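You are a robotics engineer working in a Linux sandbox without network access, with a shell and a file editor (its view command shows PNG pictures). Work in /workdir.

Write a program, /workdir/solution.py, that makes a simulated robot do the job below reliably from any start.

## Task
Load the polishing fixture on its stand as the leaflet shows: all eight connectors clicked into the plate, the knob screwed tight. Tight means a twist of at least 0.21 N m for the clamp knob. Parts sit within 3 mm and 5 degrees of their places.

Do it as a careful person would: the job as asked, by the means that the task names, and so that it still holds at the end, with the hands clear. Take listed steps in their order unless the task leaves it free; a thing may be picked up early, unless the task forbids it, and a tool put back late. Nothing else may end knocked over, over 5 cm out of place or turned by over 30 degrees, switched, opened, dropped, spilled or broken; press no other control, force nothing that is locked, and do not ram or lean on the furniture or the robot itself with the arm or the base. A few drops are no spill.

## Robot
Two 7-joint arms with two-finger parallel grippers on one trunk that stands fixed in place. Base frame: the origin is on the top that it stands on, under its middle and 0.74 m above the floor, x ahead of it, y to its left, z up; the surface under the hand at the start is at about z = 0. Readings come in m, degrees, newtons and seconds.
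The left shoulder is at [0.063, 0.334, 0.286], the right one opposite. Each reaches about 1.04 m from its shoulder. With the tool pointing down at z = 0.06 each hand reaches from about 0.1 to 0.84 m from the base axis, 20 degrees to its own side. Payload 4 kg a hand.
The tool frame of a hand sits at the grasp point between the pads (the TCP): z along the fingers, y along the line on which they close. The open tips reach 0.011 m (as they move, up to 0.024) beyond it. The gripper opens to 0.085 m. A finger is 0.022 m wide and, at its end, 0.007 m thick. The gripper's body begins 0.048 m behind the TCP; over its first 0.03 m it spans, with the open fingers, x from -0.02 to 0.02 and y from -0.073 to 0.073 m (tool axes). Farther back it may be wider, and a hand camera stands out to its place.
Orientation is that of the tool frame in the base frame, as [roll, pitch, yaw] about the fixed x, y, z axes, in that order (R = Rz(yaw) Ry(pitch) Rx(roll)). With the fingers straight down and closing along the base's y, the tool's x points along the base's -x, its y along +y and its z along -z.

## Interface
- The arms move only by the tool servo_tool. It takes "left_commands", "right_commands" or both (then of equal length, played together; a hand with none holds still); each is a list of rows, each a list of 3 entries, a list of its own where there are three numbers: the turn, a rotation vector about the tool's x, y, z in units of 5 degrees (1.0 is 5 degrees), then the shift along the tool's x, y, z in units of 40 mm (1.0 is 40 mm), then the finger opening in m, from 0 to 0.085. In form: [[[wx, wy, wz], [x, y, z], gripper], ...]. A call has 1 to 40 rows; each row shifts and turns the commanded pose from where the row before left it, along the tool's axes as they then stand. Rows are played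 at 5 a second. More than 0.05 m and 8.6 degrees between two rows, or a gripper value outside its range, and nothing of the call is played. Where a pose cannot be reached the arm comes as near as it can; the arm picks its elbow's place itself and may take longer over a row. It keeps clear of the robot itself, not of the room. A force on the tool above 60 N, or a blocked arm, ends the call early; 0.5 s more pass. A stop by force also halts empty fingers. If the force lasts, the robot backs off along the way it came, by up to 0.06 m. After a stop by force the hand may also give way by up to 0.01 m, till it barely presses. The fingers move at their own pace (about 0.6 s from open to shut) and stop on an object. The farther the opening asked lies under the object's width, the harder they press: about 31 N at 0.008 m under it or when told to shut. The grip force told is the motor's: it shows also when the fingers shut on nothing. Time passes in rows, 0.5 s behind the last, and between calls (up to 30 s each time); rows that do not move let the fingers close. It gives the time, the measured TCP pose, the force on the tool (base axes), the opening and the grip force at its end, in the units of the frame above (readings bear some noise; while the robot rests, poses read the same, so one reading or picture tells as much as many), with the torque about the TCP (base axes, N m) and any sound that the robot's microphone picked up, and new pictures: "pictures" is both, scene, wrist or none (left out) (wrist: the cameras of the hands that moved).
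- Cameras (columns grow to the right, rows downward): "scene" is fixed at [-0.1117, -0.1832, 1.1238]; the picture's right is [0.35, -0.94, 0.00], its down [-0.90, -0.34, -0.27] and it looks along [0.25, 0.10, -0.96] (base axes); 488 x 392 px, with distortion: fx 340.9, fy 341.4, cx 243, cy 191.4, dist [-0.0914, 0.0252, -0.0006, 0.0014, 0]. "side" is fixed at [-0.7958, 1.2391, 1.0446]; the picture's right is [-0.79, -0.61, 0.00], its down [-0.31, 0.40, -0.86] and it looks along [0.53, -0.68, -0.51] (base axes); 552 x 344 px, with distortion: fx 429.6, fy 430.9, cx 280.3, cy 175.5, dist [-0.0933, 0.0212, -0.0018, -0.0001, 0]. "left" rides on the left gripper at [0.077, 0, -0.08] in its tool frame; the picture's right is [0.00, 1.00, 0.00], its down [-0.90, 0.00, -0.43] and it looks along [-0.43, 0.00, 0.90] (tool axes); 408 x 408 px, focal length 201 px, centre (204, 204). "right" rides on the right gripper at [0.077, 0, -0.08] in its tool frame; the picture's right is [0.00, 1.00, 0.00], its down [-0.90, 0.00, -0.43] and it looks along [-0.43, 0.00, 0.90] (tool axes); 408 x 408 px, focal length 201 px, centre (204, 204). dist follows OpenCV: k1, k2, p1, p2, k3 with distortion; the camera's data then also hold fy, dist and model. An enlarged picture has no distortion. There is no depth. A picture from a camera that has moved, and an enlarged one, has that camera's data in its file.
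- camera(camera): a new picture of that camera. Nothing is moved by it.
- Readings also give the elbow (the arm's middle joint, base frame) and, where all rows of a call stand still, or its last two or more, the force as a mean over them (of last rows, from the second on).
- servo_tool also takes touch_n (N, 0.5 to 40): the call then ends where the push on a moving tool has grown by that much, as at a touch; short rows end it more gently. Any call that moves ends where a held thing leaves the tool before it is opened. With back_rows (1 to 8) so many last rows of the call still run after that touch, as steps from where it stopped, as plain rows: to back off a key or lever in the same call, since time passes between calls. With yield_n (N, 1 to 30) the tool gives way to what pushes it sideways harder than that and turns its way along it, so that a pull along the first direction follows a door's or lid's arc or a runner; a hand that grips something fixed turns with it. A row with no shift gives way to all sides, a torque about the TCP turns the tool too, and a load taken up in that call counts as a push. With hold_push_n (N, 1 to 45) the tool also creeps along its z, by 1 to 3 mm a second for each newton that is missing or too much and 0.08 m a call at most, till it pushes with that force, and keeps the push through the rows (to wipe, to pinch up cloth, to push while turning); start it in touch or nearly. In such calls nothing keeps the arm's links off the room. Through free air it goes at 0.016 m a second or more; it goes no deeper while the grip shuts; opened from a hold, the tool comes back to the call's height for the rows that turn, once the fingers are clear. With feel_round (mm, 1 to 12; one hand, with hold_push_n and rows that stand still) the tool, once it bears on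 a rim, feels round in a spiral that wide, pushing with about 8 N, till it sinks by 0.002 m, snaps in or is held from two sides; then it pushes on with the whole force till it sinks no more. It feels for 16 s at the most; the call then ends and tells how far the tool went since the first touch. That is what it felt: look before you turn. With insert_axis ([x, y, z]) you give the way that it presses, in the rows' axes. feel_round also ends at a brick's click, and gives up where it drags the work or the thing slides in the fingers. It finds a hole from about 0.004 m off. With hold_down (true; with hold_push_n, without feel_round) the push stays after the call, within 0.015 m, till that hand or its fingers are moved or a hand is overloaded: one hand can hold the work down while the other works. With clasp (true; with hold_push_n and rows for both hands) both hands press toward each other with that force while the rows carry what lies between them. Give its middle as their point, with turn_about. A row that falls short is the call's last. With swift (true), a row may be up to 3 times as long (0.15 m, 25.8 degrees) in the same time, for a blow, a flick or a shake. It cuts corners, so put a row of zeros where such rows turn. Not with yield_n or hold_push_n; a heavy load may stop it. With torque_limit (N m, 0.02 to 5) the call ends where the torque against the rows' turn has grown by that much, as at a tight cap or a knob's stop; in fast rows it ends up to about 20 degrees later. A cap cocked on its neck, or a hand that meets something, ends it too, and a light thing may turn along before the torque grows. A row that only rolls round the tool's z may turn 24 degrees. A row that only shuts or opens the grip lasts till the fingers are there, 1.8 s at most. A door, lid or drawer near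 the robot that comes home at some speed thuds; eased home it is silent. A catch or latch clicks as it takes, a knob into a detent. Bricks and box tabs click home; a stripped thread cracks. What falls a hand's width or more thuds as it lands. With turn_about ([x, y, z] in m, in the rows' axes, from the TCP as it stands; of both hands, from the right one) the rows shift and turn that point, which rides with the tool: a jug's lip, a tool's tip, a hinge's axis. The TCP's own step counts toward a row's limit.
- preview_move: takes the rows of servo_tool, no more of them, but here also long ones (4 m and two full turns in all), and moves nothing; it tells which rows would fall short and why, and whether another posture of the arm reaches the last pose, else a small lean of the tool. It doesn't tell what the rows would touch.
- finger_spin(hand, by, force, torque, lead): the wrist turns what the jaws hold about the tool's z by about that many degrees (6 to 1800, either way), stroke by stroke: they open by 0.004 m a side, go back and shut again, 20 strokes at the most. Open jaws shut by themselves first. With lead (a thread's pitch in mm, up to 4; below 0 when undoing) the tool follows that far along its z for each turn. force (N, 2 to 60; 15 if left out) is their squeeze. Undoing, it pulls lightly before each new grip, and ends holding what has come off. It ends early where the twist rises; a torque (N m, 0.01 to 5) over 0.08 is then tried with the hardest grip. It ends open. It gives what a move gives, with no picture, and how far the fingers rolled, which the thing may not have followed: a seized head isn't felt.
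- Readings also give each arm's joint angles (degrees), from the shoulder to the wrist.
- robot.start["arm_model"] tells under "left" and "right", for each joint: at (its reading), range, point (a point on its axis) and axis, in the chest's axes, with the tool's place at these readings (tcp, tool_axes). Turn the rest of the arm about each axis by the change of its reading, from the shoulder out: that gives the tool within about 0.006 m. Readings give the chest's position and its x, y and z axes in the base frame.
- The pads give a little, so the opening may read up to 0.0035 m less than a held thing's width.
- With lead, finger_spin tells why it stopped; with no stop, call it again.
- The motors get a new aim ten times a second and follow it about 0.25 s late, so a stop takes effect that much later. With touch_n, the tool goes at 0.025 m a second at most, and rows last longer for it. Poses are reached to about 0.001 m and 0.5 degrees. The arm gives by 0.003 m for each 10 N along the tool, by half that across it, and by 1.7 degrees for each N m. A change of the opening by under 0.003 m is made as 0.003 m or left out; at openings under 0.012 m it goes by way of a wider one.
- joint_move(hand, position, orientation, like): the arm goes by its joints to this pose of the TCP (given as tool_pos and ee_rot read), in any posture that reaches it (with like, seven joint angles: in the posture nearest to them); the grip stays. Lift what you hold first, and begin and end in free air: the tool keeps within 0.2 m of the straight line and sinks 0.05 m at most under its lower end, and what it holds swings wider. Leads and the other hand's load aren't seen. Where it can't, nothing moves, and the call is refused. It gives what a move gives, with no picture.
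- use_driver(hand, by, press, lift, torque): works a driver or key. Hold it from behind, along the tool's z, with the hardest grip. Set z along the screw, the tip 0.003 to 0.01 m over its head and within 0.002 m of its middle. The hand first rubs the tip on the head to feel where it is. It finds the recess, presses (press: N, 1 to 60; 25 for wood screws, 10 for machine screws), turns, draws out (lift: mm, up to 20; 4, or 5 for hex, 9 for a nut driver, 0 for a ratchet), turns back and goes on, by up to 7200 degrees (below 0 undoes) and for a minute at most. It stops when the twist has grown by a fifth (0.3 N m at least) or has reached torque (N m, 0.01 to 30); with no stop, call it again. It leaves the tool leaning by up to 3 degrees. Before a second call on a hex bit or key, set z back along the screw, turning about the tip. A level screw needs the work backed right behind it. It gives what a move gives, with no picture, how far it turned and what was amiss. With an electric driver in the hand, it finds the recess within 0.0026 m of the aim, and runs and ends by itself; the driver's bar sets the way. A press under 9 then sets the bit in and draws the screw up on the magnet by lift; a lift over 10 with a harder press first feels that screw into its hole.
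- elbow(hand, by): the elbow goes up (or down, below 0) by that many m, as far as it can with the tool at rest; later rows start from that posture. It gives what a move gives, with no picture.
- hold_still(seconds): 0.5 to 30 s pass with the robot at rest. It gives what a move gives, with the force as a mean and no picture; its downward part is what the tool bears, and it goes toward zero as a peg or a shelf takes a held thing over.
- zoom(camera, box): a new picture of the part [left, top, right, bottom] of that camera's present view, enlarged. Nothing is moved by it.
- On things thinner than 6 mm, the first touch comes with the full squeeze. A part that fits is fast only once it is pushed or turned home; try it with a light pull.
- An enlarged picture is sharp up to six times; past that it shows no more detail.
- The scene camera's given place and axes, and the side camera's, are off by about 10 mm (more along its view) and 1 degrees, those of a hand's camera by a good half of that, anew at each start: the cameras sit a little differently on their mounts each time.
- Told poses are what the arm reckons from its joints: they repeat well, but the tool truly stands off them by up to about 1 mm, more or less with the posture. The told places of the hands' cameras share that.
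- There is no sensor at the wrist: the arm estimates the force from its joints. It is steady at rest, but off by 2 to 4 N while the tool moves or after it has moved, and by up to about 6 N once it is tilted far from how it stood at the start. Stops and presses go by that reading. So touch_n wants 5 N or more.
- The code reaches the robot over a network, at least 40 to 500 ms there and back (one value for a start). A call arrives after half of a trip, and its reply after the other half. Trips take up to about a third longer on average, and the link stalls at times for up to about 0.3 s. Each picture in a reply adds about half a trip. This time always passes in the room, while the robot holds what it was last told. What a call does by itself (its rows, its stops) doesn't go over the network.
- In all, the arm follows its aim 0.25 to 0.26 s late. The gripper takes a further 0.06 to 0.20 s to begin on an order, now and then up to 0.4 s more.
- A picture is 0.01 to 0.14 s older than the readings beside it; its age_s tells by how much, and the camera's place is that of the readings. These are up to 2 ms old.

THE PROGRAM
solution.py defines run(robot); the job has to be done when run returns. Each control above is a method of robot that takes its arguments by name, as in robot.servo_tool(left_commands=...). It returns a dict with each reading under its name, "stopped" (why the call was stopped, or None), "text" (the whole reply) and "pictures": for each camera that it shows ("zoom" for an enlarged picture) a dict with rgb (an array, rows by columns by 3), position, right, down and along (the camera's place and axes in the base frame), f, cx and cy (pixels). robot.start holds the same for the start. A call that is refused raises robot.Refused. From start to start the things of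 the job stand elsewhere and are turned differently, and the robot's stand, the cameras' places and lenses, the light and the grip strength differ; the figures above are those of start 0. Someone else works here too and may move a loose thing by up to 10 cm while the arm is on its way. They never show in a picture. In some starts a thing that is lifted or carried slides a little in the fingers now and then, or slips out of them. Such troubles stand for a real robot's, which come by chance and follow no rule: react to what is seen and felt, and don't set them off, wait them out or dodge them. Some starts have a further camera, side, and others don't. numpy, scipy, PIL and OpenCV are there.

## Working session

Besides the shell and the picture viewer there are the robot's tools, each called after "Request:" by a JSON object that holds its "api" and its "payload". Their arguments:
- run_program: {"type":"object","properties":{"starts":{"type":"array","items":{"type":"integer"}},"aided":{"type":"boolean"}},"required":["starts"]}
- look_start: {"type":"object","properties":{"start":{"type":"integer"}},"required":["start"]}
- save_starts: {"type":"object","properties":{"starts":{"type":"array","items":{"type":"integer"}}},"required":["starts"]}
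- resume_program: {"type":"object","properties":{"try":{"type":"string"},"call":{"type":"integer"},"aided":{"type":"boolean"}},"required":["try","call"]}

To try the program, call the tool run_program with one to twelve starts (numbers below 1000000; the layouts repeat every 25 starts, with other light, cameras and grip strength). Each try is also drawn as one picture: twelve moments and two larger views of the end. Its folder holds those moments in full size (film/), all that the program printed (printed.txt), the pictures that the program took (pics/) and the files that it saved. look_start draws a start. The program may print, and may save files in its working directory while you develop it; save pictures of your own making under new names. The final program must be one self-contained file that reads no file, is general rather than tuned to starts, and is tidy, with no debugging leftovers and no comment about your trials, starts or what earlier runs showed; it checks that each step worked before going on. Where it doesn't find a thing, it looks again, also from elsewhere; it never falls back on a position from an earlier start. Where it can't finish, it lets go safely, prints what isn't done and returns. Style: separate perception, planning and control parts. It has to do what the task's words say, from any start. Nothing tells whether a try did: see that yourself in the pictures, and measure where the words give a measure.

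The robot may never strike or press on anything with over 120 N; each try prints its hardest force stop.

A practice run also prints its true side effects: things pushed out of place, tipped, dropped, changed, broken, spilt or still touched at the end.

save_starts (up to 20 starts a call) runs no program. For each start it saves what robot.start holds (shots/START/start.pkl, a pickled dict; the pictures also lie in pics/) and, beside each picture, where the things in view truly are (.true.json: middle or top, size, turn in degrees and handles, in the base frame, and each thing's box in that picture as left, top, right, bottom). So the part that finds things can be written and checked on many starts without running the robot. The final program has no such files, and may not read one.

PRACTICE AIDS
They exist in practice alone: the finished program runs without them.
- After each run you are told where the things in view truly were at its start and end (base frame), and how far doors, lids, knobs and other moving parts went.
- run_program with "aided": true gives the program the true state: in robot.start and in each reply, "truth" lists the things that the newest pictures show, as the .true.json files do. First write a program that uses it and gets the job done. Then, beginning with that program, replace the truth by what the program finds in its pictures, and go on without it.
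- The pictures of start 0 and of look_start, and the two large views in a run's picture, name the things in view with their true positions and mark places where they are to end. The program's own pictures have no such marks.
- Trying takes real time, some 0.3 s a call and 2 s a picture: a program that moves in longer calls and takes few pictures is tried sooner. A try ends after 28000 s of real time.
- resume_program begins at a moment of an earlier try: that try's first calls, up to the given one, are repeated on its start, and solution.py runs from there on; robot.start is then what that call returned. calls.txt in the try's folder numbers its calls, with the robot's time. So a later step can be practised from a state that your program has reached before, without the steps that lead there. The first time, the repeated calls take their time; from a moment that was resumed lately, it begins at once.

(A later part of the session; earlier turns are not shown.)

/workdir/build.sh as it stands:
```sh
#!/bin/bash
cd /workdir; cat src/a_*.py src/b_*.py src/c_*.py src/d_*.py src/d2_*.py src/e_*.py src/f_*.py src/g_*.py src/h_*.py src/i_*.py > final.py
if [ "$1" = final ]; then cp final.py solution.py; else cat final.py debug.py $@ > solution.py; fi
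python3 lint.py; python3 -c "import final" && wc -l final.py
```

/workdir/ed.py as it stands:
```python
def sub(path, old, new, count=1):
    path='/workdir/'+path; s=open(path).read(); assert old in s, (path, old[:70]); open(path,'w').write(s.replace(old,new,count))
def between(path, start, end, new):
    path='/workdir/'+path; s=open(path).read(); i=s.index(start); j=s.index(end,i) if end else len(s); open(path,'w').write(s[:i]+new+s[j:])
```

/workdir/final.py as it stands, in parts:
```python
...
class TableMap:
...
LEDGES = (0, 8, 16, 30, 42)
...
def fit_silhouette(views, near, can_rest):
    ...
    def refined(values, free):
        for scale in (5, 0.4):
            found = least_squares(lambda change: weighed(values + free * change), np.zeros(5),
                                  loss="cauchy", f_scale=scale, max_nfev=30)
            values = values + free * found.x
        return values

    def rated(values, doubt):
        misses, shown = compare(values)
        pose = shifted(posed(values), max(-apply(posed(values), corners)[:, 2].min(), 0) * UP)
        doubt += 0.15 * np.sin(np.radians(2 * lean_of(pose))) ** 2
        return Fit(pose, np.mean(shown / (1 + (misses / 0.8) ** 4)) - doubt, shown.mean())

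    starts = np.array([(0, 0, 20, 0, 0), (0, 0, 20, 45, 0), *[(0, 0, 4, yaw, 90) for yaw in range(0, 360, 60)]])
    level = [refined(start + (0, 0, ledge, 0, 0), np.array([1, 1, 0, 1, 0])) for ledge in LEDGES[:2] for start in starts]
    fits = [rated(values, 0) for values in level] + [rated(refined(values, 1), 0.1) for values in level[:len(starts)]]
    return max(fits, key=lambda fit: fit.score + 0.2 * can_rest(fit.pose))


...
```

```bash
cd /workdir && cat > t.py <<'EOF'
from ed import *
sub('src/d2_conn.py','''    level = [refined(start + (0, 0, ledge, 0, 0), np.array([1, 1, 0, 1, 0])) for ledge in LEDGES[:2] for start in starts]
''','''    level = [refined(start + (0, 0, ledge, 0, 0), np.array([1, 1, 0, 1, 0])) for ledge in (0, 8) for start in starts]
''')
EOF
python3 t.py; ./build.sh | tail -2; awk 'length>120' final.py; timeout 500 python3 p2.py "[2,5,11]" 2>&1 | tail -4 | cut -c1-200
```

```text
DUPLICATES []
2296 final.py
== 2 [ 0.25 -0.24] travel 161 cpu 8 stage/switch/tilted [1, 6, 7] helps
== 5 [ 0.25 -0.2 ] travel 183 cpu 10 stage/switch/tilted [2, 8, 8] helps
== 11 [ 0.25 -0.  ] travel 102 cpu 6 stage/switch/tilted [0, 2, 4] helps
```

Request:
{"api": "run_program", "payload": {"starts": [80,52,75,76,78,79,81,83,84,85,86,87]}}

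```text
start 80: the program ran to its end; ended at 862 s after 406 calls; force stops 0; side effects: none; picture: runs/034_start80/film.png
truly, at the start (base frame, m): polishing plate middle [0.138, -0.019, 0.047], turned -171.0 degrees; boot guide middle [0.16, 0.175, 0.015], turned -107.0 degrees; large ring weight middle [0.41, -0.45, 0.007], turned 6.0 degrees; small ring weight middle [0.317, -0.557, 0.007], turned 171.0 degrees; cured connector middle [0.181, -0.329, 0.036], turned -105.0 degrees; cured connector middle [0.17, -0.369, 0.036], turned -105.0 degrees; cured connector middle [0.159, -0.41, 0.036], turned -105.0 degrees; cured connector middle [0.148, -0.45, 0.036], turned -105.0 degrees; cured connector middle [0.29, -0.344, 0.036], turned -99.0 degrees; cured connector middle [0.284, -0.385, 0.036], turned -99.0 degrees; cured connector middle [0.277, -0.427, 0.036], turned -99.0 degrees; cured connector middle [0.27, -0.468, 0.036], turned -99.0 degrees; clamp knob middle [0.25, 0.058, 0.009], turned -143.0 degrees; leaflet middle [0.483, -0.132, 0.133], turned -101.0 degrees; far connector holder middle [0.28, -0.406, 0.009], turned -99.0 degrees; near connector holder middle [0.164, -0.389, 0.009], turned -105.0 degrees
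truly, at the end (base frame, m): polishing plate middle [0.255, -0.2, 0.077], turned -90.0 degrees; boot guide middle [0.255, -0.2, 0.073], turned -45.0 degrees; large ring weight middle [0.256, -0.199, 0.094], turned 66.0 degrees; small ring weight middle [0.255, -0.199, 0.108], turned -144.0 degrees; cured connector middle [0.211, -0.182, 0.061], turned -89.0 degrees; cured connector middle [0.211, -0.218, 0.061], turned -89.0 degrees; cured connector middle [0.237, -0.156, 0.061], turned 90.0 degrees; clamp knob middle [0.255, -0.2, 0.124], turned 139.0 degrees
Setback: the right arm didn't arrive: stopped (right hand): the held thing left the tool; the commanded pose is now the measured one.
Setback: the small ring weight slipped out.
The fixture is loaded and the knob is tight.
end {'calls': 406, 't': 861.6, 'pics': 122}

start 52: the program ran to its end; ended at 673 s after 353 calls; force stops 0; side effects: none; picture: runs/034_start52/film.png
truly, at the start (base frame, m): polishing plate middle [0.054, -0.143, 0.047], turned 136.0 degrees; boot guide middle [-0.168, -0.096, 0.015], turned -99.0 degrees; large ring weight middle [0.371, -0.518, 0.007], turned 156.0 degrees; small ring weight middle [0.652, -0.332, 0.007], turned 144.0 degrees; cured connector middle [0.185, -0.364, 0.036], turned -25.0 degrees; cured connector middle [0.223, -0.382, 0.036], turned -25.0 degrees; cured connector middle [0.261, -0.4, 0.036], turned -25.0 degrees; cured connector middle [0.299, -0.418, 0.036], turned -25.0 degrees; cured connector middle [0.364, -0.379, 0.036], turned -19.0 degrees; cured connector middle [0.404, -0.392, 0.036], turned -19.0 degrees; cured connector middle [0.444, -0.406, 0.036], turned -19.0 degrees; cured connector middle [0.484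, -0.419, 0.036], turned -19.0 degrees; clamp knob middle [0.358, -0.218, 0.009], turned -92.0 degrees; leaflet middle [0.461, -0.048, 0.133], turned -37.0 degrees; near connector holder middle [0.242, -0.391, 0.009], turned -25.0 degrees; far connector holder middle [0.424, -0.399, 0.009], turned -19.0 degrees
truly, at the end (base frame, m): polishing plate middle [0.251, -0.244, 0.077], turned 135.0 degrees; boot guide middle [0.251, -0.244, 0.073], turned -45.0 degrees; large ring weight middle [0.251, -0.244, 0.094], turned -175.0 degrees; small ring weight middle [0.251, -0.244, 0.108], turned 145.0 degrees; cured connector middle [0.233, -0.288, 0.061], turned 136.0 degrees; cured connector middle [0.207, -0.225, 0.061], turned 133.0 degrees; cured connector middle [0.269, -0.288, 0.061], turned -45.0 degrees; cured connector middle [0.207, -0.262, 0.061], turned 135.0 degrees; cured connector middle [0.296, -0.226, 0.061], turned -45.0 degrees; cured connector middle [0.233, -0.2, 0.061], turned 134.0 degrees; cured connector middle [0.296, -0.263, 0.061], turned -46.0 degrees; cured connector middle [0.27, -0.2, 0.061], turned 135.0 degrees; clamp knob middle [0.251, -0.244, 0.124], turned -154.0 degrees
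Setback: a joint move was refused: it found no way there; nothing moved.
The fixture is loaded and the knob is tight.
end {'calls': 353, 't': 672.8, 'pics': 101}

start 75: the program ran to its end; ended at 600 s after 315 calls; force stops 0; side effects: none; picture: runs/034_start75/film.png
truly, at the start (base frame, m): polishing plate middle [0.221, 0.239, 0.047], turned 32.0 degrees; boot guide middle [0.197, 0.452, 0.015], turned -12.0 degrees; large ring weight middle [0.296, -0.411, 0.007], turned -36.0 degrees; small ring weight middle [0.011, -0.189, 0.007], turned -132.0 degrees; cured connector middle [0.213, -0.131, 0.036], turned -86.0 degrees; cured connector middle [0.216, -0.173, 0.036], turned -86.0 degrees; cured connector middle [0.219, -0.215, 0.036], turned -86.0 degrees; cured connector middle [0.221, -0.257, 0.036], turned -86.0 degrees; cured connector middle [0.341, -0.121, 0.036], turned -112.0 degrees; cured connector middle [0.326, -0.16, 0.036], turned -112.0 degrees; cured connector middle [0.31, -0.199, 0.036], turned -112.0 degrees; cured connector middle [0.295, -0.238, 0.036], turned -112.0 degrees; clamp knob middle [0.121, -0.059, 0.009], turned -91.0 degrees; leaflet middle [0.509, -0.003, 0.133], turned -93.0 degrees; far connector holder middle [0.318, -0.179, 0.009], turned -112.0 degrees; near connector holder middle [0.217, -0.194, 0.009], turned -86.0 degrees
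truly, at the end (base frame, m): polishing plate middle [0.255, 0.0, 0.077], turned 90.0 degrees; boot guide middle [0.255, 0.0, 0.073], turned -45.0 degrees; large ring weight middle [0.255, 0.0, 0.094], turned 39.0 degrees; small ring weight middle [0.254, 0.001, 0.108], turned -72.0 degrees; cured connector middle [0.236, -0.044, 0.061], turned -90.0 degrees; cured connector middle [0.237, 0.044, 0.061], turned -90.0 degrees; cured connector middle [0.211, -0.018, 0.061], turned 90.0 degrees; cured connector middle [0.211, 0.019, 0.061], turned -90.0 degrees; cured connector middle [0.299, 0.018, 0.061], turned -90.0 degrees; cured connector middle [0.274, 0.044, 0.061], turned -90.0 degrees; cured connector middle [0.273, -0.044, 0.061], turned -90.0 degrees; cured connector middle [0.299, -0.019, 0.061], turned -91.0 degrees; clamp knob middle [0.255, 0.0, 0.124], turned -66.0 degrees
The fixture is loaded and the knob is tight.
end {'calls': 315, 't': 599.8, 'pics': 96}

start 76: the program ran to its end; ended at 603 s after 315 calls; force stops 0; side effects: none; picture: runs/034_start76/film.png
truly, at the start (base frame, m): polishing plate middle [0.119, 0.171, 0.047], turned 111.0 degrees; boot guide middle [0.324, 0.43, 0.015], turned 37.0 degrees; large ring weight middle [0.483, -0.337, 0.007], turned -121.0 degrees; small ring weight middle [0.315, -0.25, 0.007], turned 28.0 degrees; cured connector middle [0.24, -0.183, 0.036], turned -110.0 degrees; cured connector middle [0.225, -0.222, 0.036], turned -110.0 degrees; cured connector middle [0.21, -0.262, 0.036], turned -110.0 degrees; cured connector middle [0.196, -0.301, 0.036], turned -110.0 degrees; clamp knob middle [0.349, 0.291, 0.009], turned -122.0 degrees; leaflet middle [0.475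, 0.031, 0.133], turned -92.0 degrees; far connector holder middle [0.218, -0.242, 0.009], turned -110.0 degrees
truly, at the end (base frame, m): polishing plate middle [0.255, 0.0, 0.077], turned 92.0 degrees; boot guide middle [0.255, 0.0, 0.073], turned -89.0 degrees; large ring weight middle [0.255, 0.0, 0.094], turned -74.0 degrees; small ring weight middle [0.254, 0.0, 0.108], turned 45.0 degrees; cured connector middle [0.21, 0.017, 0.061], turned -88.0 degrees; cured connector middle [0.235, 0.044, 0.061], turned -88.0 degrees; cured connector middle [0.299, 0.02, 0.061], turned -88.0 degrees; cured connector middle [0.272, 0.045, 0.061], turned -88.0 degrees; clamp knob middle [0.255, 0.0, 0.124], turned -103.0 degrees
The fixture is loaded and the knob is tight.
end {'calls': 315, 't': 603.0, 'pics': 96}

start 78: the program ran to its end; ended at 582 s after 325 calls; force stops 0; side effects: none; picture: runs/034_start78/film.png
truly, at the start (base frame, m): polishing plate middle [0.213, 0.188, 0.047], turned 156.0 degrees; boot guide middle [0.264, 0.451, 0.015], turned 110.0 degrees; large ring weight middle [0.281, -0.431, 0.007], turned 53.0 degrees; small ring weight middle [0.486, -0.26, 0.007], turned -78.0 degrees; cured connector middle [0.164, -0.092, 0.036], turned -86.0 degrees; cured connector middle [0.167, -0.134, 0.036], turned -86.0 degrees; cured connector middle [0.17, -0.176, 0.036], turned -86.0 degrees; cured connector middle [0.323, -0.126, 0.036], turned -88.0 degrees; cured connector middle [0.325, -0.168, 0.036], turned -88.0 degrees; cured connector middle [0.326, -0.21, 0.036], turned -88.0 degrees; cured connector middle [0.328, -0.252, 0.036], turned -88.0 degrees; clamp knob middle [0.339, 0.158, 0.009], turned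 -15.0 degrees; leaflet middle [0.492, 0.058, 0.133], turned -88.0 degrees; far connector holder middle [0.326, -0.189, 0.009], turned -88.0 degrees; near connector holder middle [0.166, -0.113, 0.009], turned -86.0 degrees
truly, at the end (base frame, m): polishing plate middle [0.255, 0.0, 0.077], turned 91.0 degrees; boot guide middle [0.255, 0.0, 0.073], turned 46.0 degrees; large ring weight middle [0.255, 0.001, 0.094], turned 68.0 degrees; small ring weight middle [0.255, 0.0, 0.108], turned -32.0 degrees; cured connector middle [0.211, -0.019, 0.061], turned -89.0 degrees; cured connector middle [0.21, 0.017, 0.061], turned -89.0 degrees; cured connector middle [0.236, 0.044, 0.061], turned -89.0 degrees; cured connector middle [0.272, 0.044, 0.061], turned -89.0 degrees; clamp knob middle [0.255, 0.0, 0.124], turned -55.0 degrees
The fixture is loaded and the knob is tight.
end {'calls': 325, 't': 582.3, 'pics': 100}

start 79: the program ran to its end; ended at 639 s after 339 calls; force stops 0; side effects: none; picture: runs/034_start79/film.png
truly, at the start (base frame, m): polishing plate middle [0.022, 0.171, 0.047], turned -97.0 degrees; boot guide middle [0.282, 0.462, 0.015], turned 66.0 degrees; large ring weight middle [0.193, -0.336, 0.007], turned 32.0 degrees; small ring weight middle [0.312, -0.123, 0.007], turned 96.0 degrees; cured connector middle [0.073, -0.106, 0.036], turned -82.0 degrees; cured connector middle [0.192, -0.094, 0.036], turned -70.0 degrees; cured connector middle [0.206, -0.134, 0.036], turned -70.0 degrees; cured connector middle [0.221, -0.173, 0.036], turned -70.0 degrees; cured connector middle [0.235, -0.212, 0.036], turned -70.0 degrees; clamp knob middle [0.218, 0.197, 0.009], turned 152.0 degrees; leaflet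 middle [0.481, -0.004, 0.133], turned -84.0 degrees; far connector holder middle [0.214, -0.153, 0.009], turned -70.0 degrees
truly, at the end (base frame, m): polishing plate middle [0.205, 0.05, 0.077], turned -90.0 degrees; boot guide middle [0.205, 0.051, 0.073], turned 45.0 degrees; large ring weight middle [0.206, 0.05, 0.094], turned -12.0 degrees; small ring weight middle [0.205, 0.051, 0.108], turned 67.0 degrees; cured connector middle [0.187, 0.095, 0.061], turned -90.0 degrees; cured connector middle [0.161, 0.032, 0.061], turned -90.0 degrees; cured connector middle [0.161, 0.068, 0.061], turned 90.0 degrees; cured connector middle [0.223, 0.006, 0.061], turned -90.0 degrees; cured connector middle [0.249, 0.032, 0.061], turned -90.0 degrees; cured connector middle [0.223, 0.095, 0.061], turned -89.0 degrees; cured connector middle [0.249, 0.069, 0.061], turned -89.0 degrees; clamp knob middle [0.205, 0.05, 0.124], turned 120.0 degrees
Setback: the polishing plate isn't seen in its place.
The fixture is loaded and the knob is tight.
end {'calls': 339, 't': 639.3, 'pics': 107}

start 81: the program ran to its end; ended at 566 s after 320 calls; force stops 0; side effects: none; picture: runs/034_start81/film.png
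truly, at the start (base frame, m): polishing plate middle [0.13, 0.156, 0.047], turned 132.0 degrees; boot guide middle [0.246, 0.357, 0.015], turned -15.0 degrees; large ring weight middle [0.208, -0.377, 0.007], turned -161.0 degrees; small ring weight middle [0.363, -0.374, 0.007], turned -147.0 degrees; cured connector middle [0.161, -0.044, 0.036], turned -88.0 degrees; cured connector middle [0.163, -0.086, 0.036], turned -88.0 degrees; cured connector middle [0.164, -0.128, 0.036], turned -88.0 degrees; cured connector middle [0.165, -0.17, 0.036], turned -88.0 degrees; cured connector middle [0.232, -0.13, 0.036], turned -84.0 degrees; cured connector middle [0.237, -0.172, 0.036], turned -84.0 degrees; cured connector middle [0.241, -0.214, 0.036], turned -84.0 degrees; cured connector middle [0.246, -0.255, 0.036], turned -84.0 degrees; clamp knob middle [0.361, 0.319, 0.009], turned 71.0 degrees; leaflet middle [0.501, -0.012, 0.133], turned -79.0 degrees; far connector holder middle [0.239, -0.193, 0.009], turned -84.0 degrees; near connector holder middle [0.163, -0.107, 0.009], turned -88.0 degrees
truly, at the end (base frame, m): polishing plate middle [0.255, 0.0, 0.077], turned 92.0 degrees; boot guide middle [0.255, 0.0, 0.073], turned -43.0 degrees; large ring weight middle [0.255, 0.0, 0.094], turned 170.0 degrees; small ring weight middle [0.255, 0.0, 0.108], turned -72.0 degrees; cured connector middle [0.238, -0.045, 0.061], turned -89.0 degrees; cured connector middle [0.211, -0.02, 0.061], turned -88.0 degrees; cured connector middle [0.21, 0.017, 0.061], turned -89.0 degrees; cured connector middle [0.235, 0.044, 0.061], turned -89.0 degrees; cured connector middle [0.275, -0.044, 0.061], turned -88.0 degrees; cured connector middle [0.272,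 0.044, 0.061], turned -88.0 degrees; cured connector middle [0.3, -0.017, 0.061], turned -88.0 degrees; cured connector middle [0.299, 0.019, 0.061], turned -88.0 degrees; clamp knob middle [0.255, 0.0, 0.124], turned -44.0 degrees
The fixture is loaded and the knob is tight.
end {'calls': 320, 't': 565.7, 'pics': 102}

start 83: the program ran to its end; ended at 663 s after 322 calls; force stops 0; side effects: none; picture: runs/034_start83/film.png
truly, at the start (base frame, m): polishing plate middle [0.226, 0.262, 0.047], turned 19.0 degrees; boot guide middle [0.221, 0.451, 0.015], turned -124.0 degrees; large ring weight middle [0.18, -0.367, 0.007], turned -35.0 degrees; small ring weight middle [0.202, -0.273, 0.007], turned -104.0 degrees; cured connector middle [0.281, -0.078, 0.036], turned -76.0 degrees; cured connector middle [0.291, -0.119, 0.036], turned -76.0 degrees; cured connector middle [0.301, -0.16, 0.036], turned -76.0 degrees; cured connector middle [0.311, -0.2, 0.036], turned -76.0 degrees; clamp knob middle [0.343, 0.092, 0.009], turned 58.0 degrees; leaflet middle [0.494, 0.073, 0.133], turned -91.0 degrees; far connector holder middle [0.296, -0.139, 0.009], turned -76.0 degrees
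truly, at the end (base frame, m): polishing plate middle [0.205, 0.05, 0.077], turned 90.0 degrees; boot guide middle [0.205, 0.049, 0.073], turned 90.0 degrees; large ring weight middle [0.205, 0.049, 0.094], turned -80.0 degrees; small ring weight middle [0.205, 0.049, 0.108], turned -120.0 degrees; cured connector middle [0.186, 0.006, 0.061], turned -91.0 degrees; cured connector middle [0.187, 0.094, 0.061], turned -91.0 degrees; cured connector middle [0.249, 0.031, 0.061], turned -90.0 degrees; cured connector middle [0.223, 0.005, 0.061], turned -90.0 degrees; cured connector middle [0.224, 0.094, 0.061], turned -90.0 degrees; cured connector middle [0.249, 0.068, 0.061], turned -90.0 degrees; clamp knob middle [0.205, 0.05, 0.124], turned -13.0 degrees
Setback: the small ring weight has slid in the fingers.
The fixture is loaded and the knob is tight.
end {'calls': 322, 't': 662.6, 'pics': 104}

start 84: the program ran to its end; ended at 626 s after 337 calls; force stops 0; side effects: none; picture: runs/034_start84/film.png
truly, at the start (base frame, m): polishing plate middle [0.134, 0.16, 0.047], turned 169.0 degrees; boot guide middle [0.2, 0.346, 0.015], turned -107.0 degrees; large ring weight middle [0.293, -0.432, 0.007], turned 73.0 degrees; small ring weight middle [0.39, -0.367, 0.007], turned 52.0 degrees; cured connector middle [0.213, -0.15, 0.036], turned -117.0 degrees; cured connector middle [0.194, -0.188, 0.036], turned -117.0 degrees; cured connector middle [0.176, -0.225, 0.036], turned -117.0 degrees; cured connector middle [0.157, -0.263, 0.036], turned -117.0 degrees; cured connector middle [0.33, -0.122, 0.036], turned -81.0 degrees; cured connector middle [0.337, -0.164, 0.036], turned -81.0 degrees; cured connector middle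 [0.343, -0.205, 0.036], turned -81.0 degrees; cured connector middle [0.35, -0.246, 0.036], turned -81.0 degrees; clamp knob middle [0.474, 0.192, 0.009], turned -5.0 degrees; leaflet middle [0.491, -0.064, 0.133], turned -89.0 degrees; far connector holder middle [0.34, -0.184, 0.009], turned -81.0 degrees; near connector holder middle [0.185, -0.207, 0.009], turned -117.0 degrees
truly, at the end (base frame, m): polishing plate middle [0.255, 0.0, 0.077], turned 91.0 degrees; boot guide middle [0.255, 0.0, 0.073], turned -45.0 degrees; large ring weight middle [0.255, 0.0, 0.094], turned 119.0 degrees; small ring weight middle [0.255, -0.001, 0.108], turned 142.0 degrees; cured connector middle [0.211, -0.019, 0.061], turned -89.0 degrees; cured connector middle [0.236, 0.044, 0.061], turned -90.0 degrees; cured connector middle [0.21, 0.018, 0.061], turned 90.0 degrees; cured connector middle [0.299, 0.019, 0.061], turned -89.0 degrees; cured connector middle [0.274, -0.044, 0.061], turned -89.0 degrees; cured connector middle [0.273, 0.045, 0.061], turned -89.0 degrees; cured connector middle [0.299, -0.018, 0.061], turned 91.0 degrees; clamp knob middle [0.255, 0.0, 0.124], turned -111.0 degrees
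The fixture is loaded and the knob is tight.
end {'calls': 337, 't': 625.6, 'pics': 101}

start 85: the program ran to its end; ended at 798 s after 318 calls; force stops 0; side effects: none; picture: runs/034_start85/film.png
truly, at the start (base frame, m): polishing plate middle [0.253, 0.1, 0.047], turned 54.0 degrees; boot guide middle [0.464, 0.261, 0.015], turned -41.0 degrees; large ring weight middle [0.221, -0.52, 0.007], turned -100.0 degrees; small ring weight middle [0.31, -0.533, 0.007], turned -156.0 degrees; cured connector middle [0.157, -0.245, 0.036], turned -87.0 degrees; cured connector middle [0.159, -0.287, 0.036], turned -87.0 degrees; cured connector middle [0.162, -0.329, 0.036], turned -87.0 degrees; cured connector middle [0.164, -0.371, 0.036], turned -87.0 degrees; cured connector middle [0.357, -0.252, 0.036], turned -95.0 degrees; cured connector middle [0.353, -0.294, 0.036], turned -95.0 degrees; cured connector middle [0.349, -0.335, 0.036], turned -95.0 degrees; cured connector middle [0.345, -0.377, 0.036], turned -95.0 degrees; clamp knob middle [0.362, -0.074, 0.009], turned 102.0 degrees; leaflet middle [0.505, -0.159, 0.133], turned -87.0 degrees; far connector holder middle [0.351, -0.314, 0.009], turned -95.0 degrees
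truly, at the end (base frame, m): polishing plate middle [0.255, -0.101, 0.077], turned 91.0 degrees; boot guide middle [0.255, -0.101, 0.073], turned -135.0 degrees; large ring weight middle [0.255, -0.101, 0.094], turned -55.0 degrees; small ring weight middle [0.255, -0.101, 0.108], turned -50.0 degrees; cured connector middle [0.237, -0.145, 0.061], turned -88.0 degrees; cured connector middle [0.236, -0.057, 0.061], turned -89.0 degrees; cured connector middle [0.211, -0.12, 0.061], turned 90.0 degrees; cured connector middle [0.21, -0.083, 0.061], turned 90.0 degrees; cured connector middle [0.3, -0.118, 0.061], turned -89.0 degrees; cured connector middle [0.274, -0.145, 0.061], turned -89.0 degrees; cured connector middle [0.273, -0.056, 0.061], turned -91.0 degrees; cured connector middle [0.299, -0.082, 0.061], turned -89.0 degrees; clamp knob middle [0.255, -0.101, 0.124], turned 123.0 degrees
The fixture is loaded and the knob is tight.
end {'calls': 318, 't': 797.9, 'pics': 98}

start 86: the program ran to its end; ended at 604 s after 317 calls; force stops 0; side effects: none; picture: runs/034_start86/film.png
truly, at the start (base frame, m): polishing plate middle [0.183, 0.195, 0.047], turned 92.0 degrees; boot guide middle [0.231, 0.401, 0.015], turned 153.0 degrees; large ring weight middle [0.302, -0.396, 0.007], turned -81.0 degrees; small ring weight middle [0.047, -0.129, 0.007], turned -53.0 degrees; cured connector middle [0.212, -0.124, 0.036], turned -85.0 degrees; cured connector middle [0.215, -0.166, 0.036], turned -85.0 degrees; cured connector middle [0.218, -0.208, 0.036], turned -85.0 degrees; cured connector middle [0.222, -0.25, 0.036], turned -85.0 degrees; cured connector middle [0.312, -0.121, 0.036], turned -69.0 degrees;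 cured connector middle [0.327, -0.16, 0.036], turned -69.0 degrees; cured connector middle [0.343, -0.2, 0.036], turned -69.0 degrees; cured connector middle [0.358, -0.239, 0.036], turned -69.0 degrees; clamp knob middle [0.366, 0.227, 0.009], turned -37.0 degrees; leaflet middle [0.523, -0.08, 0.133], turned -89.0 degrees; far connector holder middle [0.335, -0.18, 0.009], turned -69.0 degrees; near connector holder middle [0.217, -0.187, 0.009], turned -85.0 degrees
truly, at the end (base frame, m): polishing plate middle [0.255, 0.0, 0.077], turned 91.0 degrees; boot guide middle [0.255, 0.0, 0.073], turned 137.0 degrees; large ring weight middle [0.255, 0.0, 0.094], turned -124.0 degrees; small ring weight middle [0.255, 0.0, 0.108], turned 9.0 degrees; cured connector middle [0.238, -0.045, 0.061], turned -89.0 degrees; cured connector middle [0.21, 0.017, 0.061], turned 91.0 degrees; cured connector middle [0.236, 0.044, 0.061], turned -89.0 degrees; cured connector middle [0.211, -0.019, 0.061], turned -89.0 degrees; cured connector middle [0.272, 0.045, 0.061], turned -89.0 degrees; cured connector middle [0.274, -0.044, 0.061], turned -89.0 degrees; cured connector middle [0.3, -0.017, 0.061], turned -89.0 degrees; cured connector middle [0.299, 0.02, 0.061], turned -88.0 degrees; clamp knob middle [0.255, 0.0, 0.124], turned -140.0 degrees
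The fixture is loaded and the knob is tight.
end {'calls': 317, 't': 604.0, 'pics': 96}

start 87: the program ran to its end; ended at 725 s after 338 calls; force stops 0; side effects: none; picture: runs/034_start87/film.png
truly, at the start (base frame, m): polishing plate middle [0.157, 0.157, 0.047], turned 98.0 degrees; boot guide middle [0.289, 0.404, 0.015], turned -150.0 degrees; large ring weight middle [0.146, -0.43, 0.007], turned -143.0 degrees; small ring weight middle [0.089, -0.182, 0.007], turned -167.0 degrees; cured connector middle [0.223, -0.156, 0.036], turned -88.0 degrees; cured connector middle [0.225, -0.198, 0.036], turned -88.0 degrees; cured connector middle [0.226, -0.24, 0.036], turned -88.0 degrees; cured connector middle [0.227, -0.282, 0.036], turned -88.0 degrees; cured connector middle [0.356, -0.171, 0.036], turned -99.0 degrees; cured connector middle [0.349, -0.212, 0.036], turned -99.0 degrees; cured connector middle [0.342, -0.254, 0.036], turned -99.0 degrees; cured connector middle [0.336, -0.295, 0.036], turned -99.0 degrees; clamp knob middle [0.375, 0.077, 0.009], turned 122.0 degrees; leaflet middle [0.524, -0.051, 0.133], turned -91.0 degrees; far connector holder middle [0.346, -0.233, 0.009], turned -99.0 degrees; near connector holder middle [0.225, -0.219, 0.009], turned -88.0 degrees
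truly, at the end (base frame, m): polishing plate middle [0.255, 0.0, 0.077], turned 91.0 degrees; boot guide middle [0.255, 0.0, 0.073], turned -179.0 degrees; large ring weight middle [0.254, 0.0, 0.094], turned -158.0 degrees; small ring weight middle [0.254, 0.0, 0.108], turned -121.0 degrees; cured connector middle [0.236, 0.044, 0.061], turned -90.0 degrees; cured connector middle [0.211, -0.019, 0.061], turned -90.0 degrees; cured connector middle [0.237, -0.044, 0.061], turned -89.0 degrees; cured connector middle [0.3, -0.018, 0.061], turned -90.0 degrees; cured connector middle [0.274, -0.044, 0.061], turned -89.0 degrees; cured connector middle [0.299, 0.019, 0.061], turned -89.0 degrees; cured connector middle [0.273, 0.045, 0.061], turned -90.0 degrees; clamp knob middle [0.255, 0.0, 0.124], turned 81.0 degrees
The fixture is loaded and the knob is tight.
end {'calls': 338, 't': 724.3, 'pics': 119}
```

```bash
cd /workdir; for s in 80 52 75 76 78 79 81 83 84 85 86 87; do f=runs/034_start$s/debug.txt; echo "$s snaps $(grep -c snap $f) feel $(grep -c feel_round $f) thud $(grep -c thud $f) $(grep 'finge ' $f | tail -1 | sed 's/.*g[0-9.]* //' | cut -c1-230)"; done; cat runs/034_start80/printed.txt | head; ls runs/034_start80
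```

```text
80 snaps 8 feel 2 thud 1 the twist at the wrist rose to the torque asked for ['fingers rolled: 492.0', 'strokes: 7', 'stopped: the twist at the wrist rose to the torque asked for'] T[0.1, -0.1, 0.33]
52 snaps 8 feel 2 thud 0 the twist at the wrist rose to the torque asked for ['fingers rolled: 601.0', 'strokes: 6', 'stopped: the twist at the wrist rose to the torque asked for'] T[-0.16, -0.16, -0.06]
75 snaps 8 feel 1 thud 0 the twist at the wrist rose to the torque asked for ['fingers rolled: 379.0', 'strokes: 5', 'stopped: the twist at the wrist rose to the torque asked for'] T[-0.17, 0.16, 0.03]
76 snaps 8 feel 1 thud 0 the twist at the wrist rose to the torque asked for ['fingers rolled: 661.0', 'strokes: 6', 'stopped: the twist at the wrist rose to the torque asked for'] T[-0.54, 0.08, 0.0]
78 snaps 8 feel 0 thud 0 the twist at the wrist rose to the torque asked for ['fingers rolled: 656.0', 'strokes: 6', 'stopped: the twist at the wrist rose to the torque asked for'] T[0.18, -0.01, 0.0]
79 snaps 8 feel 1 thud 0 the twist at the wrist rose to the torque asked for ['fingers rolled: 622.0', 'strokes: 6', 'stopped: the twist at the wrist rose to the torque asked for'] T[0.25, 0.28, 0.17]
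81 snaps 8 feel 1 thud 0 the twist at the wrist rose to the torque asked for ['fingers rolled: 502.0', 'strokes: 5', 'stopped: the twist at the wrist rose to the torque asked for'] T[-0.05, 0.39, 0.03]
83 snaps 8 feel 3 thud 0 the twist at the wrist rose to the torque asked for ['fingers rolled: 522.0', 'strokes: 5', 'stopped: the twist at the wrist rose to the torque asked for'] T[-0.02, 0.01, 0.01]
84 snaps 8 feel 1 thud 0 the twist at the wrist rose to the torque asked for ['fingers rolled: 476.0', 'strokes: 5', 'stopped: the twist at the wrist rose to the torque asked for'] T[0.22, 0.17, 0.05]
85 snaps 8 feel 3 thud 0 the twist at the wrist rose to the torque asked for ['fingers rolled: 271.0', 'strokes: 4', 'stopped: the twist at the wrist rose to the torque asked for'] T[0.24, -0.09, 0.01]
86 snaps 8 feel 0 thud 0 the twist at the wrist rose to the torque asked for ['fingers rolled: 636.0', 'strokes: 6', 'stopped: the twist at the wrist rose to the torque asked for'] T[0.02, -0.02, -0.13]
87 snaps 8 feel 1 thud 0 the twist at the wrist rose to the torque asked for ['fingers rolled: 656.0', 'strokes: 6', 'stopped: the twist at the wrist rose to the torque asked for'] T[0.04, 0.18, 0.02]
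Setback: the right arm didn't arrive: stopped (right hand): the held thing left the tool; the commanded pose is now the measured one.
Setback: the small ring weight slipped out.
The fixture is loaded and the knob is tight.
end {'calls': 406, 't': 861.6, 'pics': 122}
calls.txt
debug.txt
film
film.png
log.pkl
pics
printed.txt
solution.py
```

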